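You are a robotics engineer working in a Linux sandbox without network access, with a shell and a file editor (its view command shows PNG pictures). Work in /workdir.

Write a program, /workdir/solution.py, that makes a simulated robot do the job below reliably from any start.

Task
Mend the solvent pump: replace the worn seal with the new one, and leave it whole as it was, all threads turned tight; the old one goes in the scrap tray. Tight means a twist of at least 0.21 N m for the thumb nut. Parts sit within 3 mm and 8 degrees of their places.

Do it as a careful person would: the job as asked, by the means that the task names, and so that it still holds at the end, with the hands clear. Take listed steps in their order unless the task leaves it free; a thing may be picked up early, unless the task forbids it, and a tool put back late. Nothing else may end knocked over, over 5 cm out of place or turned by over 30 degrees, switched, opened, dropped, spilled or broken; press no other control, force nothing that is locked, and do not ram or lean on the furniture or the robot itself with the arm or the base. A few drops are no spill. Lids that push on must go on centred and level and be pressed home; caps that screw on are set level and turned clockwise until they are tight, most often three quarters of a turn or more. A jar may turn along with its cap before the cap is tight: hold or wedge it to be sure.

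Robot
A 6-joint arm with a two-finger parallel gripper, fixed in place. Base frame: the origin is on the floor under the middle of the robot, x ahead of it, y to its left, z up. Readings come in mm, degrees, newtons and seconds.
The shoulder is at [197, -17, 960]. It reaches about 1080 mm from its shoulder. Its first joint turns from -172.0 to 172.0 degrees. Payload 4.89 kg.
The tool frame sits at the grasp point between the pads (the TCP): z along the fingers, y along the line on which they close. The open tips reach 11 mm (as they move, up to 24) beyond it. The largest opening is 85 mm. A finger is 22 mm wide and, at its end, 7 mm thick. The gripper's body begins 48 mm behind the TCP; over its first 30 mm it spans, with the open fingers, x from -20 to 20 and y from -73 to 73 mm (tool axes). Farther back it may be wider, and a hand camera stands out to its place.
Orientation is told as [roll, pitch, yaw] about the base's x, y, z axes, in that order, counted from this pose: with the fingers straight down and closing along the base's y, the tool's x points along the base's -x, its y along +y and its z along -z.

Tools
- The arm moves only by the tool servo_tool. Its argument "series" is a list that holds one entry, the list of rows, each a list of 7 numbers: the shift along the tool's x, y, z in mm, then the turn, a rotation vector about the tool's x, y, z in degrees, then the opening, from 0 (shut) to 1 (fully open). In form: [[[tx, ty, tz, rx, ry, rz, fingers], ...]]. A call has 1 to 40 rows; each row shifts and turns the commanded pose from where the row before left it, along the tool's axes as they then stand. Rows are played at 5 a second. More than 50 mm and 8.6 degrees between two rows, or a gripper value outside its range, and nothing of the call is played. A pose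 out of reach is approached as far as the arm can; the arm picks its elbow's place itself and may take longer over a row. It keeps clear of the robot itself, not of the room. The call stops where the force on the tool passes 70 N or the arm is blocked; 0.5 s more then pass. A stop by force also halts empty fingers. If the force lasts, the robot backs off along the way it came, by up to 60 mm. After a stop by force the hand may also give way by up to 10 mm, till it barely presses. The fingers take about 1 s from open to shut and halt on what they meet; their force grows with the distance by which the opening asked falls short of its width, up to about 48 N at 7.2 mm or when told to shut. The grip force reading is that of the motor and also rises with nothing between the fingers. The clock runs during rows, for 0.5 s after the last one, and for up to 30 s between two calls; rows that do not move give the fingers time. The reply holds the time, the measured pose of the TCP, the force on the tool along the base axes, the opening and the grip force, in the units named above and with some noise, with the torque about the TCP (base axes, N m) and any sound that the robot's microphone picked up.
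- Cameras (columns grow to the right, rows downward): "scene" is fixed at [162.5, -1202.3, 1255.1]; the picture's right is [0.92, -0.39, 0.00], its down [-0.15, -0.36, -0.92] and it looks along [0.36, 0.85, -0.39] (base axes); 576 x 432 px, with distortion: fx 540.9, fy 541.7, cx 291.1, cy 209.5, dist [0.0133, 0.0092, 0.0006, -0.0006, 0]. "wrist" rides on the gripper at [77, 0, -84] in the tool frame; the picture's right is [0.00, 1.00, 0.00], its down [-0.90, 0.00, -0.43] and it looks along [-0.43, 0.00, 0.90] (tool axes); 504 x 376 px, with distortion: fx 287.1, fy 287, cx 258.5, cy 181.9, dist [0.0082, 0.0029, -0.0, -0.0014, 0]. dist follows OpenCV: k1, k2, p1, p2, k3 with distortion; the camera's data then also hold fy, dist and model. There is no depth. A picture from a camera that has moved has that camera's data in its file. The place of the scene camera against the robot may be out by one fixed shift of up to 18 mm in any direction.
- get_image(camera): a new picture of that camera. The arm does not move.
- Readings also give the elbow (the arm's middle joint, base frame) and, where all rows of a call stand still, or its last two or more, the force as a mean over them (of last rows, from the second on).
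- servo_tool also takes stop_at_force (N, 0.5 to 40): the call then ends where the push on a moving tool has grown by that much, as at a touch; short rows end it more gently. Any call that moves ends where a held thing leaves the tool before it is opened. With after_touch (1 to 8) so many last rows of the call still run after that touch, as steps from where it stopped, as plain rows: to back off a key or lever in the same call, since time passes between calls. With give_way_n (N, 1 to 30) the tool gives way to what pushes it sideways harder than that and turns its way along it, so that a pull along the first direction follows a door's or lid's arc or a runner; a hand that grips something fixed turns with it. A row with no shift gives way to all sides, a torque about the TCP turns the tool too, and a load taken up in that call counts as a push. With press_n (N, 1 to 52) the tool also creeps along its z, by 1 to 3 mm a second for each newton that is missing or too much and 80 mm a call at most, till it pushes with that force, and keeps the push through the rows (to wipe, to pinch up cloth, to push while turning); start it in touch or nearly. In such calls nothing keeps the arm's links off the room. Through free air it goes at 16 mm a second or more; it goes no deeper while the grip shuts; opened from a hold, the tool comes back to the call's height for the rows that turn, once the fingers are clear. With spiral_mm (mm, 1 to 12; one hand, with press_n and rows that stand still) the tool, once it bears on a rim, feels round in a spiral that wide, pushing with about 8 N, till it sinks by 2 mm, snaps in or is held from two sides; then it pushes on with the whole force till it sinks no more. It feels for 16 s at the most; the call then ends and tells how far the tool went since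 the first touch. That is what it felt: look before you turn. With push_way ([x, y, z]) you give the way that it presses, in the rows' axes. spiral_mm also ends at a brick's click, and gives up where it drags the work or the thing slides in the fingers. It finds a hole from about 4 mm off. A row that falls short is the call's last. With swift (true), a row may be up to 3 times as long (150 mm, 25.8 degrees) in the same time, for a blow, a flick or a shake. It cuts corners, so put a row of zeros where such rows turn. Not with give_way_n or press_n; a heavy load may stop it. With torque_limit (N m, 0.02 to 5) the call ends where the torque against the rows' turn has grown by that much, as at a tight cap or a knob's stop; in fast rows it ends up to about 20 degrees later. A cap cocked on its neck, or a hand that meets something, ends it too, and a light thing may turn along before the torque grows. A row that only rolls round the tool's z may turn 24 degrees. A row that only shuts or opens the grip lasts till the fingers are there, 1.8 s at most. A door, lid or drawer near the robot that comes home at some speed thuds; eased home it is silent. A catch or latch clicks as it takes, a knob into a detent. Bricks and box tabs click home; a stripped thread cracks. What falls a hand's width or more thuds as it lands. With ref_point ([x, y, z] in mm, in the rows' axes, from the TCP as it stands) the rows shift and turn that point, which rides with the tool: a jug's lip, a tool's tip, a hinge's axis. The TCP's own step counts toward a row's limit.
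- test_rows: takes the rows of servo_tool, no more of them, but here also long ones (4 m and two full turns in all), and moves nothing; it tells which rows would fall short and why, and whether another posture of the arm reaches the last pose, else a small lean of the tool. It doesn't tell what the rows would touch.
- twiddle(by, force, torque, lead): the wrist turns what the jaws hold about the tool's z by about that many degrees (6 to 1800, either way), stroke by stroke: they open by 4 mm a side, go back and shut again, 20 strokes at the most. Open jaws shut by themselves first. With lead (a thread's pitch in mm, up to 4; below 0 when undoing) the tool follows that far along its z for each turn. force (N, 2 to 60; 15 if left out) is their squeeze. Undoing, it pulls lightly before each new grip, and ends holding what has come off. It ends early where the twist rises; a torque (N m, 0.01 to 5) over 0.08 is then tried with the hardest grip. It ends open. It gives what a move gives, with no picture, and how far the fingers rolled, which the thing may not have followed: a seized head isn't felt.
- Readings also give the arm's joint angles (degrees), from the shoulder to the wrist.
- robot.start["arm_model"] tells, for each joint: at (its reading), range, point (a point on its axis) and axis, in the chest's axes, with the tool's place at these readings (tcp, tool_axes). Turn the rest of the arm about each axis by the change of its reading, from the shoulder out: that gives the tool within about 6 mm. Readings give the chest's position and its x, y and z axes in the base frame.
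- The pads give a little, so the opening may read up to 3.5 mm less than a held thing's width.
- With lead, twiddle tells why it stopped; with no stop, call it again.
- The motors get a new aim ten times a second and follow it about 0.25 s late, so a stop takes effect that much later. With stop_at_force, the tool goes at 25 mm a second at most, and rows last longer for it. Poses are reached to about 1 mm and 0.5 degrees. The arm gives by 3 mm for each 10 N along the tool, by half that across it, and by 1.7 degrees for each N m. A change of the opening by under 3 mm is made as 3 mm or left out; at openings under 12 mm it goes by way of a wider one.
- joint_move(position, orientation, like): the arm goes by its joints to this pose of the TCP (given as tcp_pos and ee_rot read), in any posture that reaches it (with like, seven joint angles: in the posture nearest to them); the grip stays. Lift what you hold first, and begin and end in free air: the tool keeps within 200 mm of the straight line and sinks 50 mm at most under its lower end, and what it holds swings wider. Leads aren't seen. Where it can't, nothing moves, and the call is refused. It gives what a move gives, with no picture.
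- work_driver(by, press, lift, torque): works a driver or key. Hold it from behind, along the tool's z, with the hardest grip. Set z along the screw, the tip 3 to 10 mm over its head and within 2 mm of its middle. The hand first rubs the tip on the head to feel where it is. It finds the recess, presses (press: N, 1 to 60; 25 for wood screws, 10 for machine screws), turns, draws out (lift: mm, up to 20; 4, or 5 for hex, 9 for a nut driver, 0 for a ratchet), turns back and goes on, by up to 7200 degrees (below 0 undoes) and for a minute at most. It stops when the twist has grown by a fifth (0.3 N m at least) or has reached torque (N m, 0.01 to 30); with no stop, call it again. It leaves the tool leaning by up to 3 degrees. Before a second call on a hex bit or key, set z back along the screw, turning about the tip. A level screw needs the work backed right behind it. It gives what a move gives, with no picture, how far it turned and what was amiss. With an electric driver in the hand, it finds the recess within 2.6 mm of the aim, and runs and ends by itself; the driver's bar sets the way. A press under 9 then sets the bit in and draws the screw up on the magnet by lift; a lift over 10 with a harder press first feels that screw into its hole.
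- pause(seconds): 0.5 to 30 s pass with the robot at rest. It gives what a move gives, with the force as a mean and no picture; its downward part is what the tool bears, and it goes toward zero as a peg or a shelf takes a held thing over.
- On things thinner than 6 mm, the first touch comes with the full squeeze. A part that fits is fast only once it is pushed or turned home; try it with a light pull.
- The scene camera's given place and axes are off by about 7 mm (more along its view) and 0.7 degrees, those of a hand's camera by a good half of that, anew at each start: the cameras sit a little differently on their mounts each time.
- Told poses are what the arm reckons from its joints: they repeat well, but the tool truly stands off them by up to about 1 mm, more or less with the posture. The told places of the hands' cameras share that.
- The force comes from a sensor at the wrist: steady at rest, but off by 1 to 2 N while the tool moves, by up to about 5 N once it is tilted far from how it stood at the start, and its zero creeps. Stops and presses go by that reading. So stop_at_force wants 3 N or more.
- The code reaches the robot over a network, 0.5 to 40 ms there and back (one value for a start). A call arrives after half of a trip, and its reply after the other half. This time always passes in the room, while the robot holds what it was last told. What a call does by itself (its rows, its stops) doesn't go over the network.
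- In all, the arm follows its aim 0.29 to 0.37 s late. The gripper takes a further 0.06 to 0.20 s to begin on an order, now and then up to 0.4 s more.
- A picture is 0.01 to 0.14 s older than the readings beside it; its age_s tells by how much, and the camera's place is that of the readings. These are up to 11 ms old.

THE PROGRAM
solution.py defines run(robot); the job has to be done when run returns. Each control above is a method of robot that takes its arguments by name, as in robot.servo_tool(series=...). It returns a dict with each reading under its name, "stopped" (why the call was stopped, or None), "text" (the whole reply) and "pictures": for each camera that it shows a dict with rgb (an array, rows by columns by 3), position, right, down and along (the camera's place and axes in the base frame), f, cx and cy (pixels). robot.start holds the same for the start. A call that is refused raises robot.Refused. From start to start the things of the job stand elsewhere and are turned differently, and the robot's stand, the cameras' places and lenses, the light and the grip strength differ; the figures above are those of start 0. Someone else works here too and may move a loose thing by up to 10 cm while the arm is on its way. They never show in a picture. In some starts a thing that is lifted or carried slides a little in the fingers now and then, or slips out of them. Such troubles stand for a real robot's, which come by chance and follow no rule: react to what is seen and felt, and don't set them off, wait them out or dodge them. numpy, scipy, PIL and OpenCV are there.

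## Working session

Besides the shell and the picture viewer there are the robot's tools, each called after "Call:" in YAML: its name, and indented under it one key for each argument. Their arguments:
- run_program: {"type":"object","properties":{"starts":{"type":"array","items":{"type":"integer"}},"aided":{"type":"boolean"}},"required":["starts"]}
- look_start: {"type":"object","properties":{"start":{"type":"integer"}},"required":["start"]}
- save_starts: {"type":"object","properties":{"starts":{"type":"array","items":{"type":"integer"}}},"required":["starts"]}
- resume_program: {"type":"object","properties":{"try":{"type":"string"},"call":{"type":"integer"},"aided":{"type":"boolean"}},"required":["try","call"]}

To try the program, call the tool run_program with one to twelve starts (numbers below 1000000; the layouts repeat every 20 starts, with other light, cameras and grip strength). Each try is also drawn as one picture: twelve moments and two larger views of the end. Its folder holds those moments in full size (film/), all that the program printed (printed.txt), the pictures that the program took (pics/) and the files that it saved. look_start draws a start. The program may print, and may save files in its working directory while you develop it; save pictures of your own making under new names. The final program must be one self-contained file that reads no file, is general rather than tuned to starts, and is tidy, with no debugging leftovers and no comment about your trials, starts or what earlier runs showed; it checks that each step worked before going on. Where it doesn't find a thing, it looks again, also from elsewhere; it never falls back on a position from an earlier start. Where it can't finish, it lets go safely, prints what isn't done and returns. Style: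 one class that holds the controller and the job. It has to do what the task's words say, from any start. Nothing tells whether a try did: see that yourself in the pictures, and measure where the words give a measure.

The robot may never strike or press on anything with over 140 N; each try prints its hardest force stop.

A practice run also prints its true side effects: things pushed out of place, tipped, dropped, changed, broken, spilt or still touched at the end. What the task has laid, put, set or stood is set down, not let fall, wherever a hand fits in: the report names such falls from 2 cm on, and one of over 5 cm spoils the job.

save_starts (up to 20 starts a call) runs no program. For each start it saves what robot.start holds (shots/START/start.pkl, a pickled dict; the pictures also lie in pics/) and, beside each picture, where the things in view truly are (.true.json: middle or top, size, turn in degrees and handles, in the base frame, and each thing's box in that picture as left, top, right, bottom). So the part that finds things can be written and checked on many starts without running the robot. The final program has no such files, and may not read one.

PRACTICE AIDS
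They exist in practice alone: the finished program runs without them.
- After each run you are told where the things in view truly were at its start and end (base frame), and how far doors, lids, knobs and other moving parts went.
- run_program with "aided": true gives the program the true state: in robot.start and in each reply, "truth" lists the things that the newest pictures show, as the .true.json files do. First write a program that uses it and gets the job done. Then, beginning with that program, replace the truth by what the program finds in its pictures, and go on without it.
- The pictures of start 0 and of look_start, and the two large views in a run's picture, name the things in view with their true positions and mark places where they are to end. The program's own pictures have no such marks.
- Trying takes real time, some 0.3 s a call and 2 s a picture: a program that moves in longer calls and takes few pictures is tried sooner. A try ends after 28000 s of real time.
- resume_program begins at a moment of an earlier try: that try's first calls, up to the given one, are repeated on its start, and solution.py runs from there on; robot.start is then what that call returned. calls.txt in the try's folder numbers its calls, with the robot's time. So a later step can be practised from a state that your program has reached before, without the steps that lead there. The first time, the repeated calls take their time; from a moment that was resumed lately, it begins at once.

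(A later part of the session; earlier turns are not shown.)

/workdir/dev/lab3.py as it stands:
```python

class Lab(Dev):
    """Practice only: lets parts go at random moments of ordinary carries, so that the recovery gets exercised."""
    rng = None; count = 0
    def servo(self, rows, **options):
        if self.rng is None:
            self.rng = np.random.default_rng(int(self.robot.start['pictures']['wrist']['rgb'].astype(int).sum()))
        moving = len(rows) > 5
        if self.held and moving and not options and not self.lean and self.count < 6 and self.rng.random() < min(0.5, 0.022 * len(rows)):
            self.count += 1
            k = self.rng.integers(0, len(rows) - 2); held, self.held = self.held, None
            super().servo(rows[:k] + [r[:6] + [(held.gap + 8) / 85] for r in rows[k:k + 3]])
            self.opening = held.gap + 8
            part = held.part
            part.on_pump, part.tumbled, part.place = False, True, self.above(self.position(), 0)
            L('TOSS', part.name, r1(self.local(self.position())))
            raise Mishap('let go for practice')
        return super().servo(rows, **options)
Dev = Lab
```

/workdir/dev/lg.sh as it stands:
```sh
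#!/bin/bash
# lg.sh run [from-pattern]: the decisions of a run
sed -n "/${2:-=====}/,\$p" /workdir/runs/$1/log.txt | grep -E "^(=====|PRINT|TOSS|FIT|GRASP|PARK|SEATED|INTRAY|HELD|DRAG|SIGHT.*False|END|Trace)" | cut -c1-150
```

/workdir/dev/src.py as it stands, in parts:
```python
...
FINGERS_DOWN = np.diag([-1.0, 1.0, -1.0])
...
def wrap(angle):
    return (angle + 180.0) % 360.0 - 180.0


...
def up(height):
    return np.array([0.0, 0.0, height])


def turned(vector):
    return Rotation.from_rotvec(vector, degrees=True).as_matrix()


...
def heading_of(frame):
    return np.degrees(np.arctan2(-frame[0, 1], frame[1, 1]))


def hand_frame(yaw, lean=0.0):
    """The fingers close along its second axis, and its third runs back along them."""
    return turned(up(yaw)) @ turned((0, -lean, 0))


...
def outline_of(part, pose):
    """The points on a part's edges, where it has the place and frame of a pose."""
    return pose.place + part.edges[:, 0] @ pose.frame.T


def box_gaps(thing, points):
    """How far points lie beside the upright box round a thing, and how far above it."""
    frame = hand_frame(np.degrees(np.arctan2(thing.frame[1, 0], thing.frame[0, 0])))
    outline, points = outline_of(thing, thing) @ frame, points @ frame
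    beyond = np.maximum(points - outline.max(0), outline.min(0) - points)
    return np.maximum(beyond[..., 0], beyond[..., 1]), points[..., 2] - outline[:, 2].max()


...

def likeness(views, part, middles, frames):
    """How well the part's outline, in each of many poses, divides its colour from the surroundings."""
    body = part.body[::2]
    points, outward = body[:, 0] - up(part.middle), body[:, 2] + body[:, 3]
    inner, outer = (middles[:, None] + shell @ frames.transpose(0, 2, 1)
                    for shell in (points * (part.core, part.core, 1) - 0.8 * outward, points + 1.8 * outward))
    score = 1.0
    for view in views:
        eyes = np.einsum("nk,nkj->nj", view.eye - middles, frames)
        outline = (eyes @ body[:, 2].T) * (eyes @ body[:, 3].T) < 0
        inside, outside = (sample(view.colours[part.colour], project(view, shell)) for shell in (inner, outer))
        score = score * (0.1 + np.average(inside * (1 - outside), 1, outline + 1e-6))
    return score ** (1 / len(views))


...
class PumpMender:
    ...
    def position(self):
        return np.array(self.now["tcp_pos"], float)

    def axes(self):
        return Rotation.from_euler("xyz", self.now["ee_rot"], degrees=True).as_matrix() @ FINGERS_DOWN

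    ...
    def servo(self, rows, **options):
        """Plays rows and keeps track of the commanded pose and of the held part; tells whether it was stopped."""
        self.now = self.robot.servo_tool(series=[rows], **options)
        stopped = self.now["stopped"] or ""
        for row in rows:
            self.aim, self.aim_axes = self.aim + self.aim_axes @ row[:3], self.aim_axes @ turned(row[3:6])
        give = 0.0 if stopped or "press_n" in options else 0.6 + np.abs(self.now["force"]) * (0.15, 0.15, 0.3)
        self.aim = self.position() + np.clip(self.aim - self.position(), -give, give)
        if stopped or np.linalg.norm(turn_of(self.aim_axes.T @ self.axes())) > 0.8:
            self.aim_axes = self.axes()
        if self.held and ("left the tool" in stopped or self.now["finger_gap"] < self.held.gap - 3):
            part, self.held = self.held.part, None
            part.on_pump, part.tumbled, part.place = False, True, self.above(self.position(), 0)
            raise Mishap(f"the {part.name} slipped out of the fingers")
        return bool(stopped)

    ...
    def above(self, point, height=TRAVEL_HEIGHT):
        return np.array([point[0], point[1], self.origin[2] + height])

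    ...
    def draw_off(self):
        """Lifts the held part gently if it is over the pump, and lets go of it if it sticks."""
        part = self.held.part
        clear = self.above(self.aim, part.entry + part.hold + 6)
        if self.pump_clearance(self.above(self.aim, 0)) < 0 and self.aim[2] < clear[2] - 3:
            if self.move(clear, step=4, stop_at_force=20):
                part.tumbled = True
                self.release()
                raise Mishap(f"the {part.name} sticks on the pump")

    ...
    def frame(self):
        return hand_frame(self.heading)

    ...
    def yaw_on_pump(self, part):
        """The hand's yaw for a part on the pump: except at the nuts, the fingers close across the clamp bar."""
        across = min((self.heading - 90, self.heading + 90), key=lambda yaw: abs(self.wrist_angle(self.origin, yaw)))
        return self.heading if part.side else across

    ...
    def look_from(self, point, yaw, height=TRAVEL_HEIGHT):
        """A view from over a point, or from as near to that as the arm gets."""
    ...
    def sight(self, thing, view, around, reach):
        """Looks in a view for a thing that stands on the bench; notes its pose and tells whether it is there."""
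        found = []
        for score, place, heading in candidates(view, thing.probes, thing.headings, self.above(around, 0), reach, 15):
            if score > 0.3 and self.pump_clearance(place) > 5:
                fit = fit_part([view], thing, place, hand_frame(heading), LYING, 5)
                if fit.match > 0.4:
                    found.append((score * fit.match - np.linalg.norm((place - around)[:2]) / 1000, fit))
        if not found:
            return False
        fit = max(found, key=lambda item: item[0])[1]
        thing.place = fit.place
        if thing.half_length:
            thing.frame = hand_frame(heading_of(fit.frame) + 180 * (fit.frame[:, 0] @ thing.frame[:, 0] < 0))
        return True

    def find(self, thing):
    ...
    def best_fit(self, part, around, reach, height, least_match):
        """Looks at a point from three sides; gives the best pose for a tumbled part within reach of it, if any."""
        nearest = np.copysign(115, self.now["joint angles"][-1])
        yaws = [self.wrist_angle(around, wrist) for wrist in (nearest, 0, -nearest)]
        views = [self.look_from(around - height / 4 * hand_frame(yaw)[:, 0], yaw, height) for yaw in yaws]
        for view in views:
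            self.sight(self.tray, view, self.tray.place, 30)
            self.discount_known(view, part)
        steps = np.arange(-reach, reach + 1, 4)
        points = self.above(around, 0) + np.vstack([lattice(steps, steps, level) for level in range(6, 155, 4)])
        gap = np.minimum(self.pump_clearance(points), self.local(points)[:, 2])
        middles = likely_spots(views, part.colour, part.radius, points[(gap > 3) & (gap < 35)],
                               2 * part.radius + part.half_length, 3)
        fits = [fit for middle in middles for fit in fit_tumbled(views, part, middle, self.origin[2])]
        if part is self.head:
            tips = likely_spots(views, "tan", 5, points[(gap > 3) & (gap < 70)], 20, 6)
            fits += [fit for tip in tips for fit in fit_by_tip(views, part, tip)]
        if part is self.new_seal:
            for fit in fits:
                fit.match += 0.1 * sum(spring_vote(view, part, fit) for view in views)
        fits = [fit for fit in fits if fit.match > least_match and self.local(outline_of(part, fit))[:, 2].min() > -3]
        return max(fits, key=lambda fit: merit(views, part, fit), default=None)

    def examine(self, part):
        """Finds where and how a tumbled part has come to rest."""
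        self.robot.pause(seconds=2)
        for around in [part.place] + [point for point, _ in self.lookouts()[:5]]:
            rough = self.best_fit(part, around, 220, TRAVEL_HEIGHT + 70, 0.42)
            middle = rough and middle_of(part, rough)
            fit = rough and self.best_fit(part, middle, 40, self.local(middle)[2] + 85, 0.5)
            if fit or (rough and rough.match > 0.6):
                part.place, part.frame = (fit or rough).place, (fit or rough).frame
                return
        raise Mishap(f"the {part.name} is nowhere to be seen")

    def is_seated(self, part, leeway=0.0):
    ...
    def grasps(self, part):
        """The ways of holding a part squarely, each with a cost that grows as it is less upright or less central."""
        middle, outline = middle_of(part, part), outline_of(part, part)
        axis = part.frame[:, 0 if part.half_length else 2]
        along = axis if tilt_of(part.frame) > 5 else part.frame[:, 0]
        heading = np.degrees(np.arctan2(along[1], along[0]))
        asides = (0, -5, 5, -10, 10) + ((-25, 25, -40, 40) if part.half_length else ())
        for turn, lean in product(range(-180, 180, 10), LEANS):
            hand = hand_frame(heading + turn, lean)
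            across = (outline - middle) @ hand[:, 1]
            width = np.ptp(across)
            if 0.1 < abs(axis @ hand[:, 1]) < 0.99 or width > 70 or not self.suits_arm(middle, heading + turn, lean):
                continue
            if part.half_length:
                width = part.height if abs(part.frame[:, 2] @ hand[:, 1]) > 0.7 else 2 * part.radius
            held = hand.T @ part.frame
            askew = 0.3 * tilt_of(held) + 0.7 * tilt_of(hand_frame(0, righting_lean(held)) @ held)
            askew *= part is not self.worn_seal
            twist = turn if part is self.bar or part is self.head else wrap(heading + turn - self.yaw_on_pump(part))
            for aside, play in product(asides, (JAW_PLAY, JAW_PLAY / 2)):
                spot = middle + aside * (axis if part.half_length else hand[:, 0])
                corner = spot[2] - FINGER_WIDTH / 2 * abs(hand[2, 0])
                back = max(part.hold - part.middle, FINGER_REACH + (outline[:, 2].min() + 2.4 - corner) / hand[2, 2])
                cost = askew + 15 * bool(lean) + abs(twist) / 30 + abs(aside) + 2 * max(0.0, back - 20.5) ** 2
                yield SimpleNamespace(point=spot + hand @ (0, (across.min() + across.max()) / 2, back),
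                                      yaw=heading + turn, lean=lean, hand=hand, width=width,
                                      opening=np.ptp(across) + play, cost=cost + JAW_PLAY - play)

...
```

```bash
cd /workdir; python - <<'EOF'
p='dev/src.py'; s=open(p).read()
def sub(a,b,n=1):
    global s
    assert s.count(a)==n,(a,s.count(a))
    s=s.replace(a,b)
sub('''            self.sight(self.tray, view, self.tray.place, 30)
''','')
sub('''        """Finds where and how a tumbled part has come to rest."""
''','''        """Finds where and how a tumbled part has come to rest, and also the tray if it may have struck that."""
''')
sub('''                part.place, part.frame = (fit or rough).place, (fit or rough).frame
''','''                part.place, part.frame = (fit or rough).place, (fit or rough).frame
                if box_gaps(self.tray, outline_of(part, part))[0].min() < 40:
                    self.sight(self.tray, self.look_from(self.tray.place, self.heading), self.tray.place, 130)
''')
sub('''            twist = turn if part is self.bar or part is self.head else wrap(heading + turn - self.yaw_on_pump(part))
''','''            twist = turn if part is self.bar or part is self.head else wrap(heading + turn - self.yaw_on_pump(part))
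            twist *= 15 if part is self.head and not part.tumbled else 1
''')
open(p,'w').write(s)
EOF
bash dev/lg.sh 026_start428 | grep -v SIGHT | sed -n '8,60p'; grep -B14 -A2 "did not close" runs/026_start428/log.txt | cut -c1-200
```

```text
PARK clamp bar [200.0, -0.0, 0.0] 630 0
===== take_off pump head
PARK pump head [40.0, 170.0, 0.0] 630 0
===== scrap worn seal
INTRAY True
===== put_on new seal
GRASP new seal off [0.0, 0.0, 20.0] yaw -140 lean 0 w 24.0 cost 1.7 room 17.1
SEATED new seal True
===== put_on pump head
GRASP pump head off [-0.0, -0.0, 20.0] yaw -90 lean 0 w 44.1 cost 0.2 room 52.8
PRINT Setback: the pump head slipped out of the fingers.
SEATED pump head False
FIT pump head reach 220 ('R', [67.7, 124.2, 22.0], 'tilt', 90, 'match', 0.66) true tilt 90 err 1.3
FIT pump head reach 40 None true tilt 90 err None
GRASP pump head off [0.0, 0.0, 20.0] yaw -5 lean -15 w 44.0 cost 65.5 room 11.6
PRINT Setback: the fingers did not close on the pump head.
SEATED pump head False
FIT pump head reach 220 ('R', [59.3, 230.6, 22.0], 'tilt', 90, 'match', 0.51) true tilt 90 err 1.0
FIT pump head reach 40 ('R', [59.6, 229.6, 22.0], 'tilt', 90, 'match', 0.58) true tilt 90 err 0.4
GRASP pump head off [-0.0, -0.0, 20.0] yaw -330 lean 35 w 44.0 cost 44.5 room 48.0
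PARK pump head [20.0, 200.0, 0.0] 390 -45
SEATED pump head False
FIT pump head reach 220 ('R', [18.6, 199.3, -0.0], 'tilt', 0, 'match', 0.94) true tilt 0 err 1.1
FIT pump head reach 40 ('R', [18.7, 199.2, 0.0], 'tilt', 0, 'match', 0.79) true tilt 0 err 1.1
GRASP pump head off [-0.0, -0.0, 20.0] yaw 116 lean 0 w 44.0 cost 0.0 room 47.6
SEATED pump head True
===== put_on clamp bar
GRASP clamp bar off [0.0, 0.0, 20.0] yaw -90 lean 0 w 28.0 cost 0.0 room 21.9
PRINT Setback: the clamp bar slipped out of the fingers.
SEATED clamp bar False
FIT clamp bar reach 220 ('R', [202.4, -0.6, -0.0], 'tilt', 0, 'match', 1.0) true tilt 0 err 1.6
FIT clamp bar reach 40 ('R', [202.2, -0.3, -0.0], 'tilt', 0, 'match', 1.0) true tilt 0 err 1.5
GRASP clamp bar off [0.0, 0.0, 20.0] yaw 85 lean 0 w 28.0 cost 0.0 room 23.0
SEATED clamp bar True
===== put_on right thumb nut
GRASP right thumb nut off [0.0, 0.0, 17.0] yaw 4 lean 0 w 27.4 cost 0.3 room 14.0
SEATED right thumb nut True
===== put_on left thumb nut
GRASP left thumb nut off [-0.0, -0.0, 17.0] yaw -32 lean 0 w 27.4 cost 1.2 room 12.9
SEATED left thumb nut True
===== tighten right thumb nut
===== tighten left thumb nut
===== withdraw 
PRINT The pump is mended.
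END t 978.1
#168 servo 4  t 411.3 [674.9, -213.8, 846.8] [-0.2, 0.0, -148.0] j6 116.9 F [0.2, -0.6, -0.1] Tz 0.03 gap 85.3 0.0 
#169 PIC new_seal[565, -350, 806]y-59t0 pump_head[598, -137, 762]y120t90 clamp_bar[765, -351, 746]y-90t0 thumb_nut[685, -262, 747]y72t0 thumb_nut[694, -442, 747]y75t0 scrap_tray[622, -590, 752]y-123t0
SIGHT scrap tray reach 30 False  57.1 err None
SIGHT scrap tray reach 30 False  57.1 err None
SIGHT scrap tray reach 30 False  57.1 err None
FIT pump head reach 40 None true tilt 90 err None
GRASP pump head off [0.0, 0.0, 20.0] yaw -5 lean -15 w 44.0 cost 65.5 room 11.6
#170 servo 4  t 426.2 [675.1, -213.9, 934.6] [-0.2, 0.0, -148.0] j6 116.9 F [0.2, -0.4, -0.4] Tz 0.01 gap 58.5 0.0 
#171 servo 19  t 430.7 [677.8, -230.7, 934.8] [0.0, 0.0, -4.7] j6 -27.5 F [0.2, -0.3, -0.1] Tz 0.02 gap 58.5 0.0 
#172 servo 3  t 432.0 [677.3, -230.9, 934.5] [-0.1, 14.9, -4.8] j6 -24.3 F [-0.1, -0.2, -1.1] Tz 0.04 gap 58.5 0.0 
#173 servo 4  t 433.4 [677.2, -229.9, 853.1] [-0.1, 14.9, -4.8] j6 -24.3 F [0.4, -0.4, -0.9] Tz 0.04 gap 58.5 0.1 
#174 servo 2 {'stop_at_force': 6} t 435.2 [671.2, -229.6, 831.1] [-0.1, 14.9, -4.8] j6 -24.5 F [0.2, -0.8, -0.8] Tz 0.03 gap 58.5 0.0 
#175 servo 12 {'stop_at_force': 6} t 438.3 [657.8, -228.5, 780.5] [-0.1, 14.9, -4.8] j6 -25.0 F [0.3, -0.7, -0.7] Tz 0.02 gap 58.5 0.1 
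#176 servo 1  t 439.6 [657.8, -228.5, 780.6] [-0.1, 14.9, -4.8] j6 -25.0 F [0.33, -0.66, -0.7] Tz 0.04 gap 36.4 0.0 
PRINT Setback: the fingers did not close on the pump head.
#177 servo 5  t 441.2 [658.2, -229.4, 935.0] [0.0, 15.0, -4.7] j6 -25.1 F [0.3, -0.8, -1.4] Tz 0.0 gap 36.4 0.0 
#178 servo 3  t 442.5 [658.6, -228.9, 934.9] [0.1, 0.0, -4.8] j6 -28.2 F [0.1, -0.5, -0.7] Tz 0.0 gap 85.3 0.1 
```

```bash
cd /workdir; python - <<'EOF'
p='dev/src.py'; s=open(p).read()
def sub(a,b,n=1):
    global s
    assert s.count(a)==n,(a,s.count(a))
    s=s.replace(a,b)
sub('''def likeness(views, part, middles, frames):''','''def note_fit(thing, fit):
    """Gives a thing a fitted pose, spun as far towards its last one as leaves it looking the same."""
    first, second, _ = thing.frame[:, 0] @ fit.frame
    spin = 180.0 * (first < 0) if thing.half_length else np.degrees(np.arctan2(second, first))
    thing.place, thing.frame = fit.place, fit.frame @ turned(up(spin))


def likeness(views, part, middles, frames):''')
sub('''        if not found:
            return False
        fit = max(found, key=lambda item: item[0])[1]
        thing.place = fit.place
        if thing.half_length:
            thing.frame = hand_frame(heading_of(fit.frame) + 180 * (fit.frame[:, 0] @ thing.frame[:, 0] < 0))
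        return True
''','''        if found:
            note_fit(thing, max(found, key=lambda item: item[0])[1])
        return bool(found)
''')
sub('''                part.place, part.frame = (fit or rough).place, (fit or rough).frame
''','''                note_fit(part, fit or rough)
''')
sub('''            part, self.held = self.held.part, None
            part.on_pump, part.tumbled, part.place = False, True, self.above(self.position(), 0)
''','''            part, frame, self.held = self.held.part, self.axes() @ FINGERS_DOWN @ self.held.frame, None
            part.on_pump, part.tumbled, part.place, part.frame = False, True, self.above(self.position(), 0), frame
''')
open(p,'w').write(s)
EOF
grep -n "\.frame" dev/src.py | grep -v "self.frame()" | cut -c1-170
```

```text
405:    return pose.place + part.edges[:, 0] @ pose.frame.T
410:    frame = hand_frame(np.degrees(np.arctan2(thing.frame[1, 0], thing.frame[0, 0])))
417:    return pose.place + pose.frame @ up(part.middle)
422:    first, second, _ = thing.frame[:, 0] @ fit.frame
424:    thing.place, thing.frame = fit.place, fit.frame @ turned(up(spin))
499:    facing = unit(view.eye - pose.place) @ pose.frame[:, 2]
500:    ring = pose.place + circle(np.mean(SPRING_RADII), 12, seal.height * (facing > 0)) @ pose.frame.T
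506:    return (fit.match + 0.3 * likeness(views, part, middle_of(part, fit)[None], fit.frame[None])[0]
507:            + 0.08 * (fit.slack == LYING) + 0.2 * np.log(fit.edges) + 0.02 * fit.frame[:, 2] @ part.frame[:, 2])
601:            part, frame, self.held = self.held.part, self.axes() @ FINGERS_DOWN @ self.held.frame, None
602:            part.on_pump, part.tumbled, part.place, part.frame = False, True, self.above(self.position(), 0), frame
667:        shape = np.vstack([held.place + held.part.edges[::5, 0] * (share, share, 1) @ held.frame.T
721:                                    place=(part.place - self.position()) @ hand, frame=hand.T @ part.frame)
751:        part.place, part.frame = self.seat_of(part), hand_frame(self.yaw_on_pump(part))
910:        fit = fit_part([self.look()], held.part, self.position() + hand @ held.place, hand @ held.frame, HELD, 12, hand)
912:            held.place, held.frame = (fit.place - self.position()) @ hand, hand.T @ fit.frame
1000:        lean = righting_lean(self.held.frame)
1030:        part.place, part.frame = standing + hand @ self.held.place, hand @ self.held.frame
1031:        part.tumbled = tilt_of(part.frame) > 5 or part.tumbled
1038:        if part is self.bar and abs(part.frame[2, 1]) > 0.7:
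1046:        axis = part.frame[:, 0 if part.half_length else 2]
1047:        along = axis if tilt_of(part.frame) > 5 else part.frame[:, 0]
1057:                width = part.height if abs(part.frame[:, 2] @ hand[:, 1]) > 0.7 else 2 * part.radius
1058:            held = hand.T @ part.frame
1118:            place, heading = part.place, heading_of(part.frame)
1122:            point, yaw = point + part.place - place, yaw + heading_of(part.frame) - heading
1128:        part.tumbled = tilt_of(self.held.frame) > 5 or abs(self.held.place[0]) > 14
1201:                floor = self.tray.place + lattice(range(-44, 45, 2), range(-30, 31, 2), 10) @ self.tray.frame.T
```

```bash
cd /workdir; python - <<'EOF'
p='dev/src.py'; s=open(p).read()
def sub(a,b,n=1):
    global s
    assert s.count(a)==n,(a,s.count(a))
    s=s.replace(a,b)
sub('''            part, frame, self.held = self.held.part, self.axes() @ FINGERS_DOWN @ self.held.frame, None
            part.on_pump, part.tumbled, part.place, part.frame = False, True, self.above(self.position(), 0), frame
''','''            part = self.held.part
            part.place, part.frame = self.above(self.position(), 0), self.axes() @ FINGERS_DOWN @ self.held.frame
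            part.on_pump, part.tumbled, self.held = False, True, None
''')
open(p,'w').write(s)
EOF
awk 'length>120' dev/src.py; cat dev/src.py dev/aid.py dev/lab3.py > solution.py; python -c "import ast;ast.parse(open('solution.py').read())"
```

```text
(no output)
```

Call:
run_program:
  starts: [440,441,442,443,444,445,446,447,448,449,450,451]
  aided: true

```text
start 440: the program ran to its end; ended at 1084 s after 449 calls; force stops 0; side effects: none; picture: runs/027_start440/film.png
truly, at the start (base frame, mm): new seal middle [492.0, -202.0, 746.0], turned -154.0 degrees; pump head middle [515.0, -400.0, 831.0], turned -90.0 degrees; clamp bar middle [515.0, -400.0, 846.0], turned -90.0 degrees; thumb nut middle [515.0, -353.0, 860.0], turned -90.0 degrees; thumb nut middle [515.0, -447.0, 860.0], turned -90.0 degrees; scrap top [624.0, -678.0, 744.0], turned -101.0 degrees
truly, at the end (base frame, mm): pump head middle [515.0, -400.0, 831.0], turned -81.0 degrees; clamp bar middle [515.0, -401.0, 846.0], turned -90.0 degrees; thumb nut middle [515.0, -353.0, 860.0], turned 54.0 degrees; thumb nut middle [515.0, -447.0, 860.0], turned 31.0 degrees; worn seal middle [622.0, -678.0, 750.0], turned 25.0 degrees; scrap top [624.0, -678.0, 744.0], turned -101.0 degrees; pump leaflet middle [771.0, -374.0, 873.0], turned -95.0 degrees
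Setback: let go for practice.
Setback: let go for practice.
Setback: let go for practice.
Setback: let go for practice.
The pump is mended.

start 441: the program ran to its end; ended at 1252 s after 480 calls; force stops 0; side effects: none; picture: runs/027_start441/film.png
truly, at the start (base frame, mm): new seal middle [614.0, -217.0, 746.0], turned 68.0 degrees; pump head middle [515.0, -350.0, 831.0], turned -90.0 degrees; clamp bar middle [515.0, -350.0, 846.0], turned -90.0 degrees; thumb nut middle [515.0, -303.0, 860.0], turned -90.0 degrees; thumb nut middle [515.0, -397.0, 860.0], turned -90.0 degrees; scrap top [593.0, -647.0, 744.0], turned -94.0 degrees
truly, at the end (base frame, mm): new seal middle [514.0, -362.0, 811.0], turned 3.0 degrees; pump head middle [556.0, -566.0, 771.0], turned 105.0 degrees; clamp bar middle [615.0, -119.0, 746.0], turned -30.0 degrees; thumb nut middle [535.0, -190.0, 747.0], turned 77.0 degrees; thumb nut middle [614.0, -485.0, 747.0], turned 76.0 degrees; worn seal middle [599.0, -669.0, 750.0], turned 5.0 degrees; scrap top [604.0, -690.0, 744.0], turned -82.0 degrees; scrap tray middle [604.0, -690.0, 752.0], turned -82.0 degrees; pump leaflet middle [788.0, -312.0, 873.0], turned -99.0 degrees; muslin middle [734.0, -818.0, 766.0], its own corners [[685.0, -835.0, 741.0], [736.0, -929.0, 741.0], [776.0, -756.0, 772.0], [763.0, -690.0, 741.0]], 17% lying open
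Setback: let go for practice.
Setback: the right thumb nut lay too near something to be taken.
Setback: let go for practice.
Setback: let go for practice.
Setback: let go for practice.
Setback: the new seal does not sit right.
Setback: let go for practice.
Setback: let go for practice.
Setback: the pump head does not go on.
Setback: something lies where the pump head was to go.
Setback: something lies where the pump head was to go.
Setback: something lies where the pump head was to go.
Setback: something lies where the pump head was to go.
Setback: something lies where the pump head was to go.
Setback: something lies where the pump head was to go.
Setback: something lies where the pump head was to go.
Setback: something lies where the pump head was to go.
Setback: something lies where the pump head was to go.
Setback: something lies where the pump head was to go.
Setback: something lies where the pump head was to go.
Not done: put on the pump head; put on the clamp bar; put on the right thumb nut; put on the left thumb nut; tighten the right thumb nut; tighten the left thumb nut.

start 442: the program ran to its end; ended at 1522 s after 564 calls; force stops 0; side effects: none; picture: runs/027_start442/film.png
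truly, at the start (base frame, mm): new seal middle [448.0, -232.0, 746.0], turned -41.0 degrees; pump head middle [515.0, -450.0, 831.0], turned -90.0 degrees; clamp bar middle [515.0, -450.0, 846.0], turned -90.0 degrees; thumb nut middle [515.0, -403.0, 860.0], turned -90.0 degrees; thumb nut middle [515.0, -497.0, 860.0], turned -90.0 degrees; scrap top [738.0, -694.0, 744.0], turned -79.0 degrees
truly, at the end (base frame, mm): pump head middle [515.0, -451.0, 831.0], turned 147.0 degrees; clamp bar middle [515.0, -451.0, 846.0], turned 90.0 degrees; thumb nut middle [515.0, -403.0, 860.0], turned 66.0 degrees; thumb nut middle [515.0, -497.0, 860.0], turned 18.0 degrees; worn seal middle [734.0, -693.0, 750.0], turned -46.0 degrees; scrap top [740.0, -696.0, 744.0], turned -78.0 degrees; pump leaflet middle [759.0, -356.0, 873.0], turned -77.0 degrees
Setback: let go for practice.
Setback: let go for practice.
Setback: let go for practice.
Setback: the pump head slipped out of the fingers.
Setback: let go for practice.
Setback: let go for practice.
Setback: let go for practice.
The pump is mended.

start 443: the program ran to its end; ended at 1469 s after 637 calls; force stops 0; side effects: none; picture: runs/027_start443/film.png
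truly, at the start (base frame, mm): new seal middle [204.0, 779.0, 746.0], turned 86.0 degrees; pump head middle [187.0, 682.0, 831.0], turned -45.0 degrees; clamp bar middle [187.0, 682.0, 846.0], turned -45.0 degrees; thumb nut middle [154.0, 716.0, 860.0], turned -45.0 degrees; thumb nut middle [221.0, 649.0, 860.0], turned -45.0 degrees; scrap top [374.0, 507.0, 744.0], turned -67.0 degrees; scrap tray middle [374.0, 507.0, 752.0], turned -67.0 degrees; steel tray middle [562.0, 336.0, 752.0], turned -45.0 degrees
truly, at the end (base frame, mm): pump head middle [187.0, 683.0, 831.0], turned -45.0 degrees; clamp bar middle [187.0, 682.0, 846.0], turned -45.0 degrees; thumb nut middle [154.0, 716.0, 860.0], turned 76.0 degrees; thumb nut middle [221.0, 649.0, 860.0], turned 32.0 degrees; worn seal middle [376.0, 507.0, 750.0], turned -135.0 degrees; scrap top [374.0, 507.0, 744.0], turned -67.0 degrees; pump leaflet middle [472.0, 902.0, 873.0], turned -64.0 degrees
Setback: let go for practice.
Setback: let go for practice.
Setback: let go for practice.
Setback: let go for practice.
Setback: let go for practice.
Setback: let go for practice.
Setback: the right thumb nut lay too near something to be taken.
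The pump is mended.

start 444: the program ran to its end; ended at 1309 s after 508 calls; force stops 0; side effects: none; picture: runs/027_start444/film.png
truly, at the start (base frame, mm): new seal middle [688.0, -153.0, 746.0], turned 163.0 degrees; pump head middle [615.0, -250.0, 831.0], turned -90.0 degrees; clamp bar middle [615.0, -250.0, 846.0], turned -90.0 degrees; thumb nut middle [615.0, -203.0, 860.0], turned -90.0 degrees; thumb nut middle [615.0, -297.0, 860.0], turned -90.0 degrees; scrap top [617.0, -485.0, 744.0], turned -115.0 degrees
truly, at the end (base frame, mm): pump head middle [614.0, -250.0, 831.0], turned -83.0 degrees; clamp bar middle [614.0, -250.0, 846.0], turned -90.0 degrees; thumb nut middle [615.0, -203.0, 860.0], turned 52.0 degrees; thumb nut middle [615.0, -297.0, 860.0], turned 18.0 degrees; worn seal middle [615.0, -484.0, 750.0], turned 0.0 degrees; scrap top [617.0, -485.0, 744.0], turned -115.0 degrees; scrap tray middle [617.0, -485.0, 752.0], turned -115.0 degrees
Setback: let go for practice.
Setback: let go for practice.
Setback: let go for practice.
Setback: let go for practice.
Setback: let go for practice.
Setback: the new seal lay too near something to be taken.
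Setback: let go for practice.
The pump is mended.

start 445: the program ran to its end; ended at 1686 s after 629 calls; force stops 0; side effects: none; picture: runs/027_start445/film.png
truly, at the start (base frame, mm): new seal middle [671.0, -41.0, 746.0], turned -129.0 degrees; pump head middle [465.0, -350.0, 831.0], turned -90.0 degrees; clamp bar middle [465.0, -350.0, 846.0], turned -90.0 degrees; thumb nut middle [465.0, -303.0, 860.0], turned -90.0 degrees; thumb nut middle [465.0, -397.0, 860.0], turned -90.0 degrees; scrap top [585.0, -592.0, 744.0], turned -110.0 degrees
truly, at the end (base frame, mm): pump head middle [465.0, -350.0, 831.0], turned -164.0 degrees; clamp bar middle [465.0, -349.0, 846.0], turned -90.0 degrees; thumb nut middle [465.0, -303.0, 860.0], turned 41.0 degrees; thumb nut middle [465.0, -397.0, 860.0], turned 13.0 degrees; worn seal middle [584.0, -592.0, 750.0], turned 0.0 degrees; scrap top [585.0, -592.0, 744.0], turned -110.0 degrees
Setback: let go for practice.
Setback: let go for practice.
Setback: let go for practice.
Setback: let go for practice.
Setback: let go for practice.
Setback: let go for practice.
The pump is mended.

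start 446: the program ran to its end; ended at 960 s after 399 calls; force stops 0; side effects: none; picture: runs/027_start446/film.png
truly, at the start (base frame, mm): new seal middle [615.0, -161.0, 746.0], turned 149.0 degrees; pump head middle [515.0, -300.0, 831.0], turned -90.0 degrees; clamp bar middle [515.0, -300.0, 846.0], turned -90.0 degrees; thumb nut middle [515.0, -253.0, 860.0], turned -90.0 degrees; thumb nut middle [515.0, -347.0, 860.0], turned -90.0 degrees; scrap top [573.0, -487.0, 744.0], turned -81.0 degrees
truly, at the end (base frame, mm): pump head middle [516.0, -300.0, 831.0], turned -59.0 degrees; clamp bar middle [515.0, -300.0, 846.0], turned -90.0 degrees; thumb nut middle [515.0, -253.0, 860.0], turned 47.0 degrees; thumb nut middle [515.0, -347.0, 860.0], turned 40.0 degrees; worn seal middle [571.0, -488.0, 750.0], turned 0.0 degrees; scrap top [573.0, -487.0, 744.0], turned -81.0 degrees; pump leaflet middle [794.0, -267.0, 873.0], turned -88.0 degrees; scrap tray middle [573.0, -487.0, 752.0], turned -81.0 degrees
Setback: let go for practice.
Setback: let go for practice.
Setback: the fingers did not close on the clamp bar.
Setback: let go for practice.
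The pump is mended.

start 447: the program ran to its end; ended at 1693 s after 714 calls; force stops 0; side effects: none; picture: runs/027_start447/film.png
truly, at the start (base frame, mm): new seal middle [771.0, -245.0, 746.0], turned 120.0 degrees; pump head middle [615.0, -300.0, 831.0], turned -90.0 degrees; clamp bar middle [615.0, -300.0, 846.0], turned -90.0 degrees; thumb nut middle [615.0, -253.0, 860.0], turned -90.0 degrees; thumb nut middle [615.0, -347.0, 860.0], turned -90.0 degrees; scrap top [767.0, -477.0, 744.0], turned -103.0 degrees
truly, at the end (base frame, mm): pump head middle [615.0, -301.0, 831.0], turned -90.0 degrees; clamp bar middle [615.0, -300.0, 846.0], turned -90.0 degrees; thumb nut middle [615.0, -253.0, 860.0], turned -78.0 degrees; thumb nut middle [615.0, -347.0, 860.0], turned -108.0 degrees; worn seal middle [766.0, -478.0, 750.0], turned 0.0 degrees; scrap top [767.0, -477.0, 744.0], turned -103.0 degrees; scrap tray middle [767.0, -477.0, 752.0], turned -103.0 degrees; pump leaflet middle [964.0, -339.0, 873.0], turned -84.0 degrees
Setback: let go for practice.
Setback: let go for practice.
Setback: let go for practice.
Setback: let go for practice.
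Setback: let go for practice.
Setback: let go for practice.
The pump is mended.

start 448: the program ran to its end; ended at 1143 s after 507 calls; force stops 0; side effects: none; picture: runs/027_start448/film.png
truly, at the start (base frame, mm): new seal middle [686.0, -67.0, 746.0], turned -109.0 degrees; pump head middle [565.0, -350.0, 831.0], turned -90.0 degrees; clamp bar middle [565.0, -350.0, 846.0], turned -90.0 degrees; thumb nut middle [565.0, -303.0, 860.0], turned -90.0 degrees; thumb nut middle [565.0, -397.0, 860.0], turned -90.0 degrees; scrap top [621.0, -590.0, 744.0], turned -123.0 degrees
truly, at the end (base frame, mm): pump head middle [565.0, -350.0, 831.0], turned -91.0 degrees; clamp bar middle [565.0, -350.0, 846.0], turned -90.0 degrees; thumb nut middle [565.0, -303.0, 860.0], turned 63.0 degrees; thumb nut middle [565.0, -397.0, 860.0], turned 34.0 degrees; worn seal middle [620.0, -589.0, 750.0], turned -65.0 degrees; scrap top [621.0, -590.0, 744.0], turned -123.0 degrees; scrap tray middle [621.0, -590.0, 752.0], turned -123.0 degrees
Setback: let go for practice.
Setback: the hand met something on its way.
Setback: the worn seal is nowhere to be seen.
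Setback: the worn seal is nowhere to be seen.
Setback: the worn seal lies where the hand cannot take it.
Setback: the worn seal lay too near something to be taken.
The pump is mended.

start 449: the program ran to its end; ended at 1277 s after 566 calls; force stops 0; side effects: none; picture: runs/027_start449/film.png
truly, at the start (base frame, mm): new seal middle [577.0, -284.0, 746.0], turned 5.0 degrees; pump head middle [615.0, -400.0, 831.0], turned -90.0 degrees; clamp bar middle [615.0, -400.0, 846.0], turned -90.0 degrees; thumb nut middle [615.0, -353.0, 860.0], turned -90.0 degrees; thumb nut middle [615.0, -447.0, 860.0], turned -90.0 degrees; scrap top [690.0, -600.0, 744.0], turned -123.0 degrees
truly, at the end (base frame, mm): pump head middle [615.0, -400.0, 831.0], turned -90.0 degrees; clamp bar middle [615.0, -400.0, 846.0], turned -90.0 degrees; thumb nut middle [615.0, -353.0, 860.0], turned 71.0 degrees; thumb nut middle [615.0, -447.0, 860.0], turned 42.0 degrees; worn seal middle [690.0, -600.0, 750.0], turned 0.0 degrees; scrap top [690.0, -600.0, 744.0], turned -123.0 degrees; pump leaflet middle [941.0, -391.0, 873.0], turned -82.0 degrees; scrap tray middle [690.0, -600.0, 752.0], turned -123.0 degrees
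Setback: let go for practice.
Setback: let go for practice.
Setback: let go for practice.
Setback: let go for practice.
Setback: the fingers did not close on the left thumb nut.
Setback: let go for practice.
The pump is mended.

start 450: the program ran to its end; ended at 1439 s after 536 calls; force stops 0; side effects: none; picture: runs/027_start450/film.png
truly, at the start (base frame, mm): new seal middle [657.0, -81.0, 746.0], turned -84.0 degrees; pump head middle [565.0, -300.0, 831.0], turned -90.0 degrees; clamp bar middle [565.0, -300.0, 846.0], turned -90.0 degrees; thumb nut middle [565.0, -253.0, 860.0], turned -90.0 degrees; thumb nut middle [565.0, -347.0, 860.0], turned -90.0 degrees; scrap top [583.0, -542.0, 744.0], turned -102.0 degrees; scrap tray middle [583.0, -542.0, 752.0], turned -102.0 degrees
truly, at the end (base frame, mm): pump head middle [565.0, -300.0, 831.0], turned -17.0 degrees; clamp bar middle [565.0, -299.0, 846.0], turned -90.0 degrees; thumb nut middle [565.0, -253.0, 860.0], turned -48.0 degrees; thumb nut middle [565.0, -347.0, 860.0], turned 31.0 degrees; worn seal middle [587.0, -511.0, 750.0], turned -8.0 degrees; scrap top [583.0, -542.0, 744.0], turned -102.0 degrees; pump leaflet middle [904.0, -380.0, 873.0], turned -90.0 degrees; scrap tray middle [583.0, -542.0, 752.0], turned -102.0 degrees
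Setback: let go for practice.
Setback: let go for practice.
Setback: let go for practice.
Setback: let go for practice.
Setback: let go for practice.
Setback: let go for practice.
The pump is mended.

start 451: the program ran to its end; ended at 1180 s after 466 calls; force stops 0; side effects: none; picture: runs/027_start451/film.png
truly, at the start (base frame, mm): new seal middle [511.0, -234.0, 746.0], turned 77.0 degrees; pump head middle [415.0, -300.0, 831.0], turned -90.0 degrees; clamp bar middle [415.0, -300.0, 846.0], turned -90.0 degrees; thumb nut middle [415.0, -253.0, 860.0], turned -90.0 degrees; thumb nut middle [415.0, -347.0, 860.0], turned -90.0 degrees; scrap top [522.0, -586.0, 744.0], turned -101.0 degrees; pump leaflet middle [773.0, -378.0, 873.0], turned -82.0 degrees; scrap tray middle [522.0, -586.0, 752.0], turned -101.0 degrees
truly, at the end (base frame, mm): pump head middle [415.0, -300.0, 831.0], turned 49.0 degrees; clamp bar middle [416.0, -300.0, 846.0], turned -90.0 degrees; thumb nut middle [415.0, -253.0, 860.0], turned 1.0 degrees; thumb nut middle [415.0, -347.0, 860.0], turned 13.0 degrees; worn seal middle [520.0, -587.0, 750.0], turned 121.0 degrees; scrap top [522.0, -586.0, 744.0], turned -101.0 degrees
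Setback: let go for practice.
Setback: let go for practice.
Setback: let go for practice.
Setback: let go for practice.
Setback: let go for practice.
The pump is mended.
```

```bash
cd /workdir; bash dev/lg.sh 027_start441 "===== scrap" | grep -v "SIGHT" | head -70
```

```text
===== scrap worn seal
INTRAY True
===== put_on new seal
GRASP new seal off [0.0, -0.0, 20.0] yaw -90 lean 0 w 24.0 cost 0.0 room 27.0
TOSS new seal [-0.7, 0.8, 124.3]
PRINT Setback: let go for practice.
SEATED new seal False
FIT new seal reach 220 ('R', [89.2, -113.4, 0.0], 'tilt', 0, 'match', 0.7) true tilt 0 err 1.2
FIT new seal reach 40 ('R', [88.7, -113.5, -0.0], 'tilt', 0, 'match', 1.0) true tilt 0 err 0.8
GRASP new seal off [-0.0, 0.0, 20.0] yaw -110 lean 0 w 24.0 cost 0.7 room 9.8
TOSS new seal [65.1, -11.3, 99.6]
PRINT Setback: let go for practice.
SEATED new seal False
FIT new seal reach 220 ('R', [85.1, -37.6, 0.0], 'tilt', 0, 'match', 0.82) true tilt 0 err 0.9
FIT new seal reach 40 ('R', [84.8, -38.0, -0.0], 'tilt', 0, 'match', 0.76) true tilt 0 err 0.4
GRASP new seal off [5.0, -0.0, 20.0] yaw -90 lean 0 w 24.0 cost 12.0 room 2.9
SEATED new seal False
PRINT Setback: the new seal does not sit right.
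SEATED new seal True
===== put_on pump head
GRASP pump head off [0.0, -0.0, 20.0] yaw -90 lean 0 w 44.0 cost 0.0 room 8.6
TOSS pump head [34.7, -86.2, 170.3]
PRINT Setback: let go for practice.
SEATED pump head False
FIT pump head reach 220 ('R', [12.3, -145.3, -0.0], 'tilt', 0, 'match', 0.92) true tilt 0 err 0.5
FIT pump head reach 40 ('R', [11.9, -145.1, -0.0], 'tilt', 0, 'match', 0.8) true tilt 0 err 0.3
GRASP pump head off [0.0, 0.0, 20.0] yaw -110 lean 0 w 44.0 cost 0.7 room 13.3
TOSS pump head [31.5, 0.2, 140.3]
PRINT Setback: let go for practice.
SEATED pump head False
FIT pump head reach 220 ('R', [57.5, -173.8, 22.0], 'tilt', 90, 'match', 0.8) true tilt 90 err 0.9
FIT pump head reach 40 ('R', [57.1, -174.1, 22.0], 'tilt', 90, 'match', 0.7) true tilt 90 err 0.6
GRASP pump head off [-0.0, -0.0, 20.0] yaw -204 lean 15 w 44.0 cost 64.5 room 3.5
PARK pump head [40.0, -220.0, 0.0] 210 -45
SEATED pump head False
FIT pump head reach 220 ('R', [28.3, -225.2, -0.0], 'tilt', 0, 'match', 0.97) true tilt 0 err 0.6
FIT pump head reach 40 ('R', [28.6, -225.2, 0.0], 'tilt', 0, 'match', 0.83) true tilt 0 err 0.9
GRASP pump head off [0.0, 0.0, 20.0] yaw -60 lean 0 w 44.0 cost 0.0 room 34.4
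PRINT Setback: the pump head does not go on.
HELD pump head [0.5, -0.0, -40.2] was [0.5, -0.0, -40.2]
PARK pump head [120.0, 110.0, 0.0] 270 0
PRINT Setback: something lies where the pump head was to go.
HELD pump head [0.5, -0.0, -40.2] was [0.5, -0.0, -40.2]
PARK pump head [40.0, -220.0, 0.0] 270 0
PRINT Setback: something lies where the pump head was to go.
HELD pump head [0.5, -0.0, -40.2] was [0.5, -0.0, -40.2]
PARK pump head [40.0, -220.0, 0.0] 270 0
PRINT Setback: something lies where the pump head was to go.
HELD pump head [0.5, -0.0, -40.2] was [0.5, -0.0, -40.2]
PARK pump head [40.0, -220.0, 0.0] 270 0
PRINT Setback: something lies where the pump head was to go.
HELD pump head [0.5, -0.0, -40.2] was [0.5, -0.0, -40.2]
PARK pump head [40.0, -220.0, 0.0] 270 0
PRINT Setback: something lies where the pump head was to go.
HELD pump head [0.5, -0.0, -40.2] was [0.5, -0.0, -40.2]
PARK pump head [40.0, -220.0, 0.0] 270 0
PRINT Setback: something lies where the pump head was to go.
HELD pump head [0.5, -0.0, -40.2] was [0.5, -0.0, -40.2]
PARK pump head [40.0, -220.0, 0.0] 270 0
PRINT Setback: something lies where the pump head was to go.
===== withdraw 
HELD pump head [0.5, -0.0, -40.2] was [0.5, -0.0, -40.2]
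PARK pump head [40.0, -220.0, 0.0] 270 0
PRINT Setback: something lies where the pump head was to go.
HELD pump head [0.5, -0.0, -40.2] was [0.5, -0.0, -40.2]
PARK pump head [40.0, -220.0, 0.0] 270 0
PRINT Setback: something lies where the pump head was to go.
HELD pump head [0.5, -0.0, -40.2] was [0.5, -0.0, -40.2]
PARK pump head [40.0, -220.0, 0.0] 270 0
PRINT Setback: something lies where the pump head was to go.
```

```bash
cd /workdir; bash dev/lg.sh 027_start448 "===== scrap" | grep -v "SIGHT" | head -60
```

```text
===== scrap worn seal
TOSS worn seal [61.9, -80.2, 99.5]
PRINT Setback: let go for practice.
INTRAY False
SEATED worn seal False
FIT worn seal reach 220 ('R', [75.8, -41.9, 12.0], 'tilt', 90, 'match', 0.44) true tilt 180 err 5.9
FIT worn seal reach 40 ('R', [70.9, -44.9, 0.0], 'tilt', 0, 'match', 0.81) true tilt 180 err 0.4
GRASP worn seal off [0.0, 0.0, 20.0] yaw -91 lean 0 w 24.0 cost 7.0 room -3.0
PRINT Setback: the hand met something on its way.
INTRAY False
SEATED worn seal False
FIT worn seal reach 220 None true tilt 180 err None
FIT worn seal reach 220 None true tilt 180 err None
FIT worn seal reach 220 None true tilt 180 err None
FIT worn seal reach 220 None true tilt 180 err None
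FIT worn seal reach 220 None true tilt None err None
FIT worn seal reach 220 None true tilt 180 err None
PRINT Setback: the worn seal is nowhere to be seen.
INTRAY False
SEATED worn seal False
FIT worn seal reach 220 ('f', [273.5, -158.6, 36.9], 'tilt', 37, 'match', 0.44) true tilt 180 err 237.6
FIT worn seal reach 40 None true tilt 180 err None
FIT worn seal reach 220 None true tilt 180 err None
FIT worn seal reach 220 None true tilt 180 err None
FIT worn seal reach 220 None true tilt 180 err None
FIT worn seal reach 220 None true tilt None err None
FIT worn seal reach 220 None true tilt 180 err None
PRINT Setback: the worn seal is nowhere to be seen.
INTRAY False
SEATED worn seal False
FIT worn seal reach 220 ('f', [259.5, -216.6, 39.6], 'tilt', 62, 'match', 0.43) true tilt 180 err 262.1
FIT worn seal reach 40 ('f', [259.6, -218.0, 40.8], 'tilt', 77, 'match', 0.5) true tilt 180 err 264.5
PRINT Setback: the worn seal lies where the hand cannot take it.
INTRAY False
SEATED worn seal False
FIT worn seal reach 220 None true tilt 180 err None
FIT worn seal reach 220 None true tilt 180 err None
FIT worn seal reach 220 None true tilt 180 err None
FIT worn seal reach 220 ('R', [78.1, -43.3, 12.0], 'tilt', 90, 'match', 0.43) true tilt 180 err 6.1
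FIT worn seal reach 40 ('R', [71.1, -44.9, 0.0], 'tilt', 0, 'match', 0.8) true tilt 180 err 0.5
GRASP worn seal off [0.0, 0.0, 20.0] yaw -116 lean 0 w 24.0 cost 7.8 room -3.0
DRAG worn seal [71.1, -44.9, 0.0]
PRINT Setback: the worn seal lay too near something to be taken.
INTRAY False
SEATED worn seal False
FIT worn seal reach 220 ('R', [63.7, -85.7, 12.0], 'tilt', 90, 'match', 0.51) true tilt None err None
FIT worn seal reach 40 ('R', [70.9, -87.4, -0.0], 'tilt', 0, 'match', 0.9) true tilt None err None
GRASP worn seal off [0.0, -0.0, 20.0] yaw -186 lean 0 w 24.0 cost 3.2 room 11.2
INTRAY True
===== put_on new seal
GRASP new seal off [-0.0, 0.0, 20.0] yaw -140 lean 0 w 24.0 cost 1.6 room 17.9
SEATED new seal True
===== put_on pump head
GRASP pump head off [0.0, 0.0, 20.0] yaw -90 lean 0 w 44.0 cost 0.0 room 52.6
SEATED pump head True
===== put_on clamp bar
GRASP clamp bar off [0.0, 0.0, 20.0] yaw -91 lean 0 w 28.0 cost 0.0 room 22.0
SEATED clamp bar True
===== put_on right thumb nut
GRASP right thumb nut off [0.0, 0.0, 17.0] yaw 14 lean 0 w 27.4 cost 0.5 room 13.1
```

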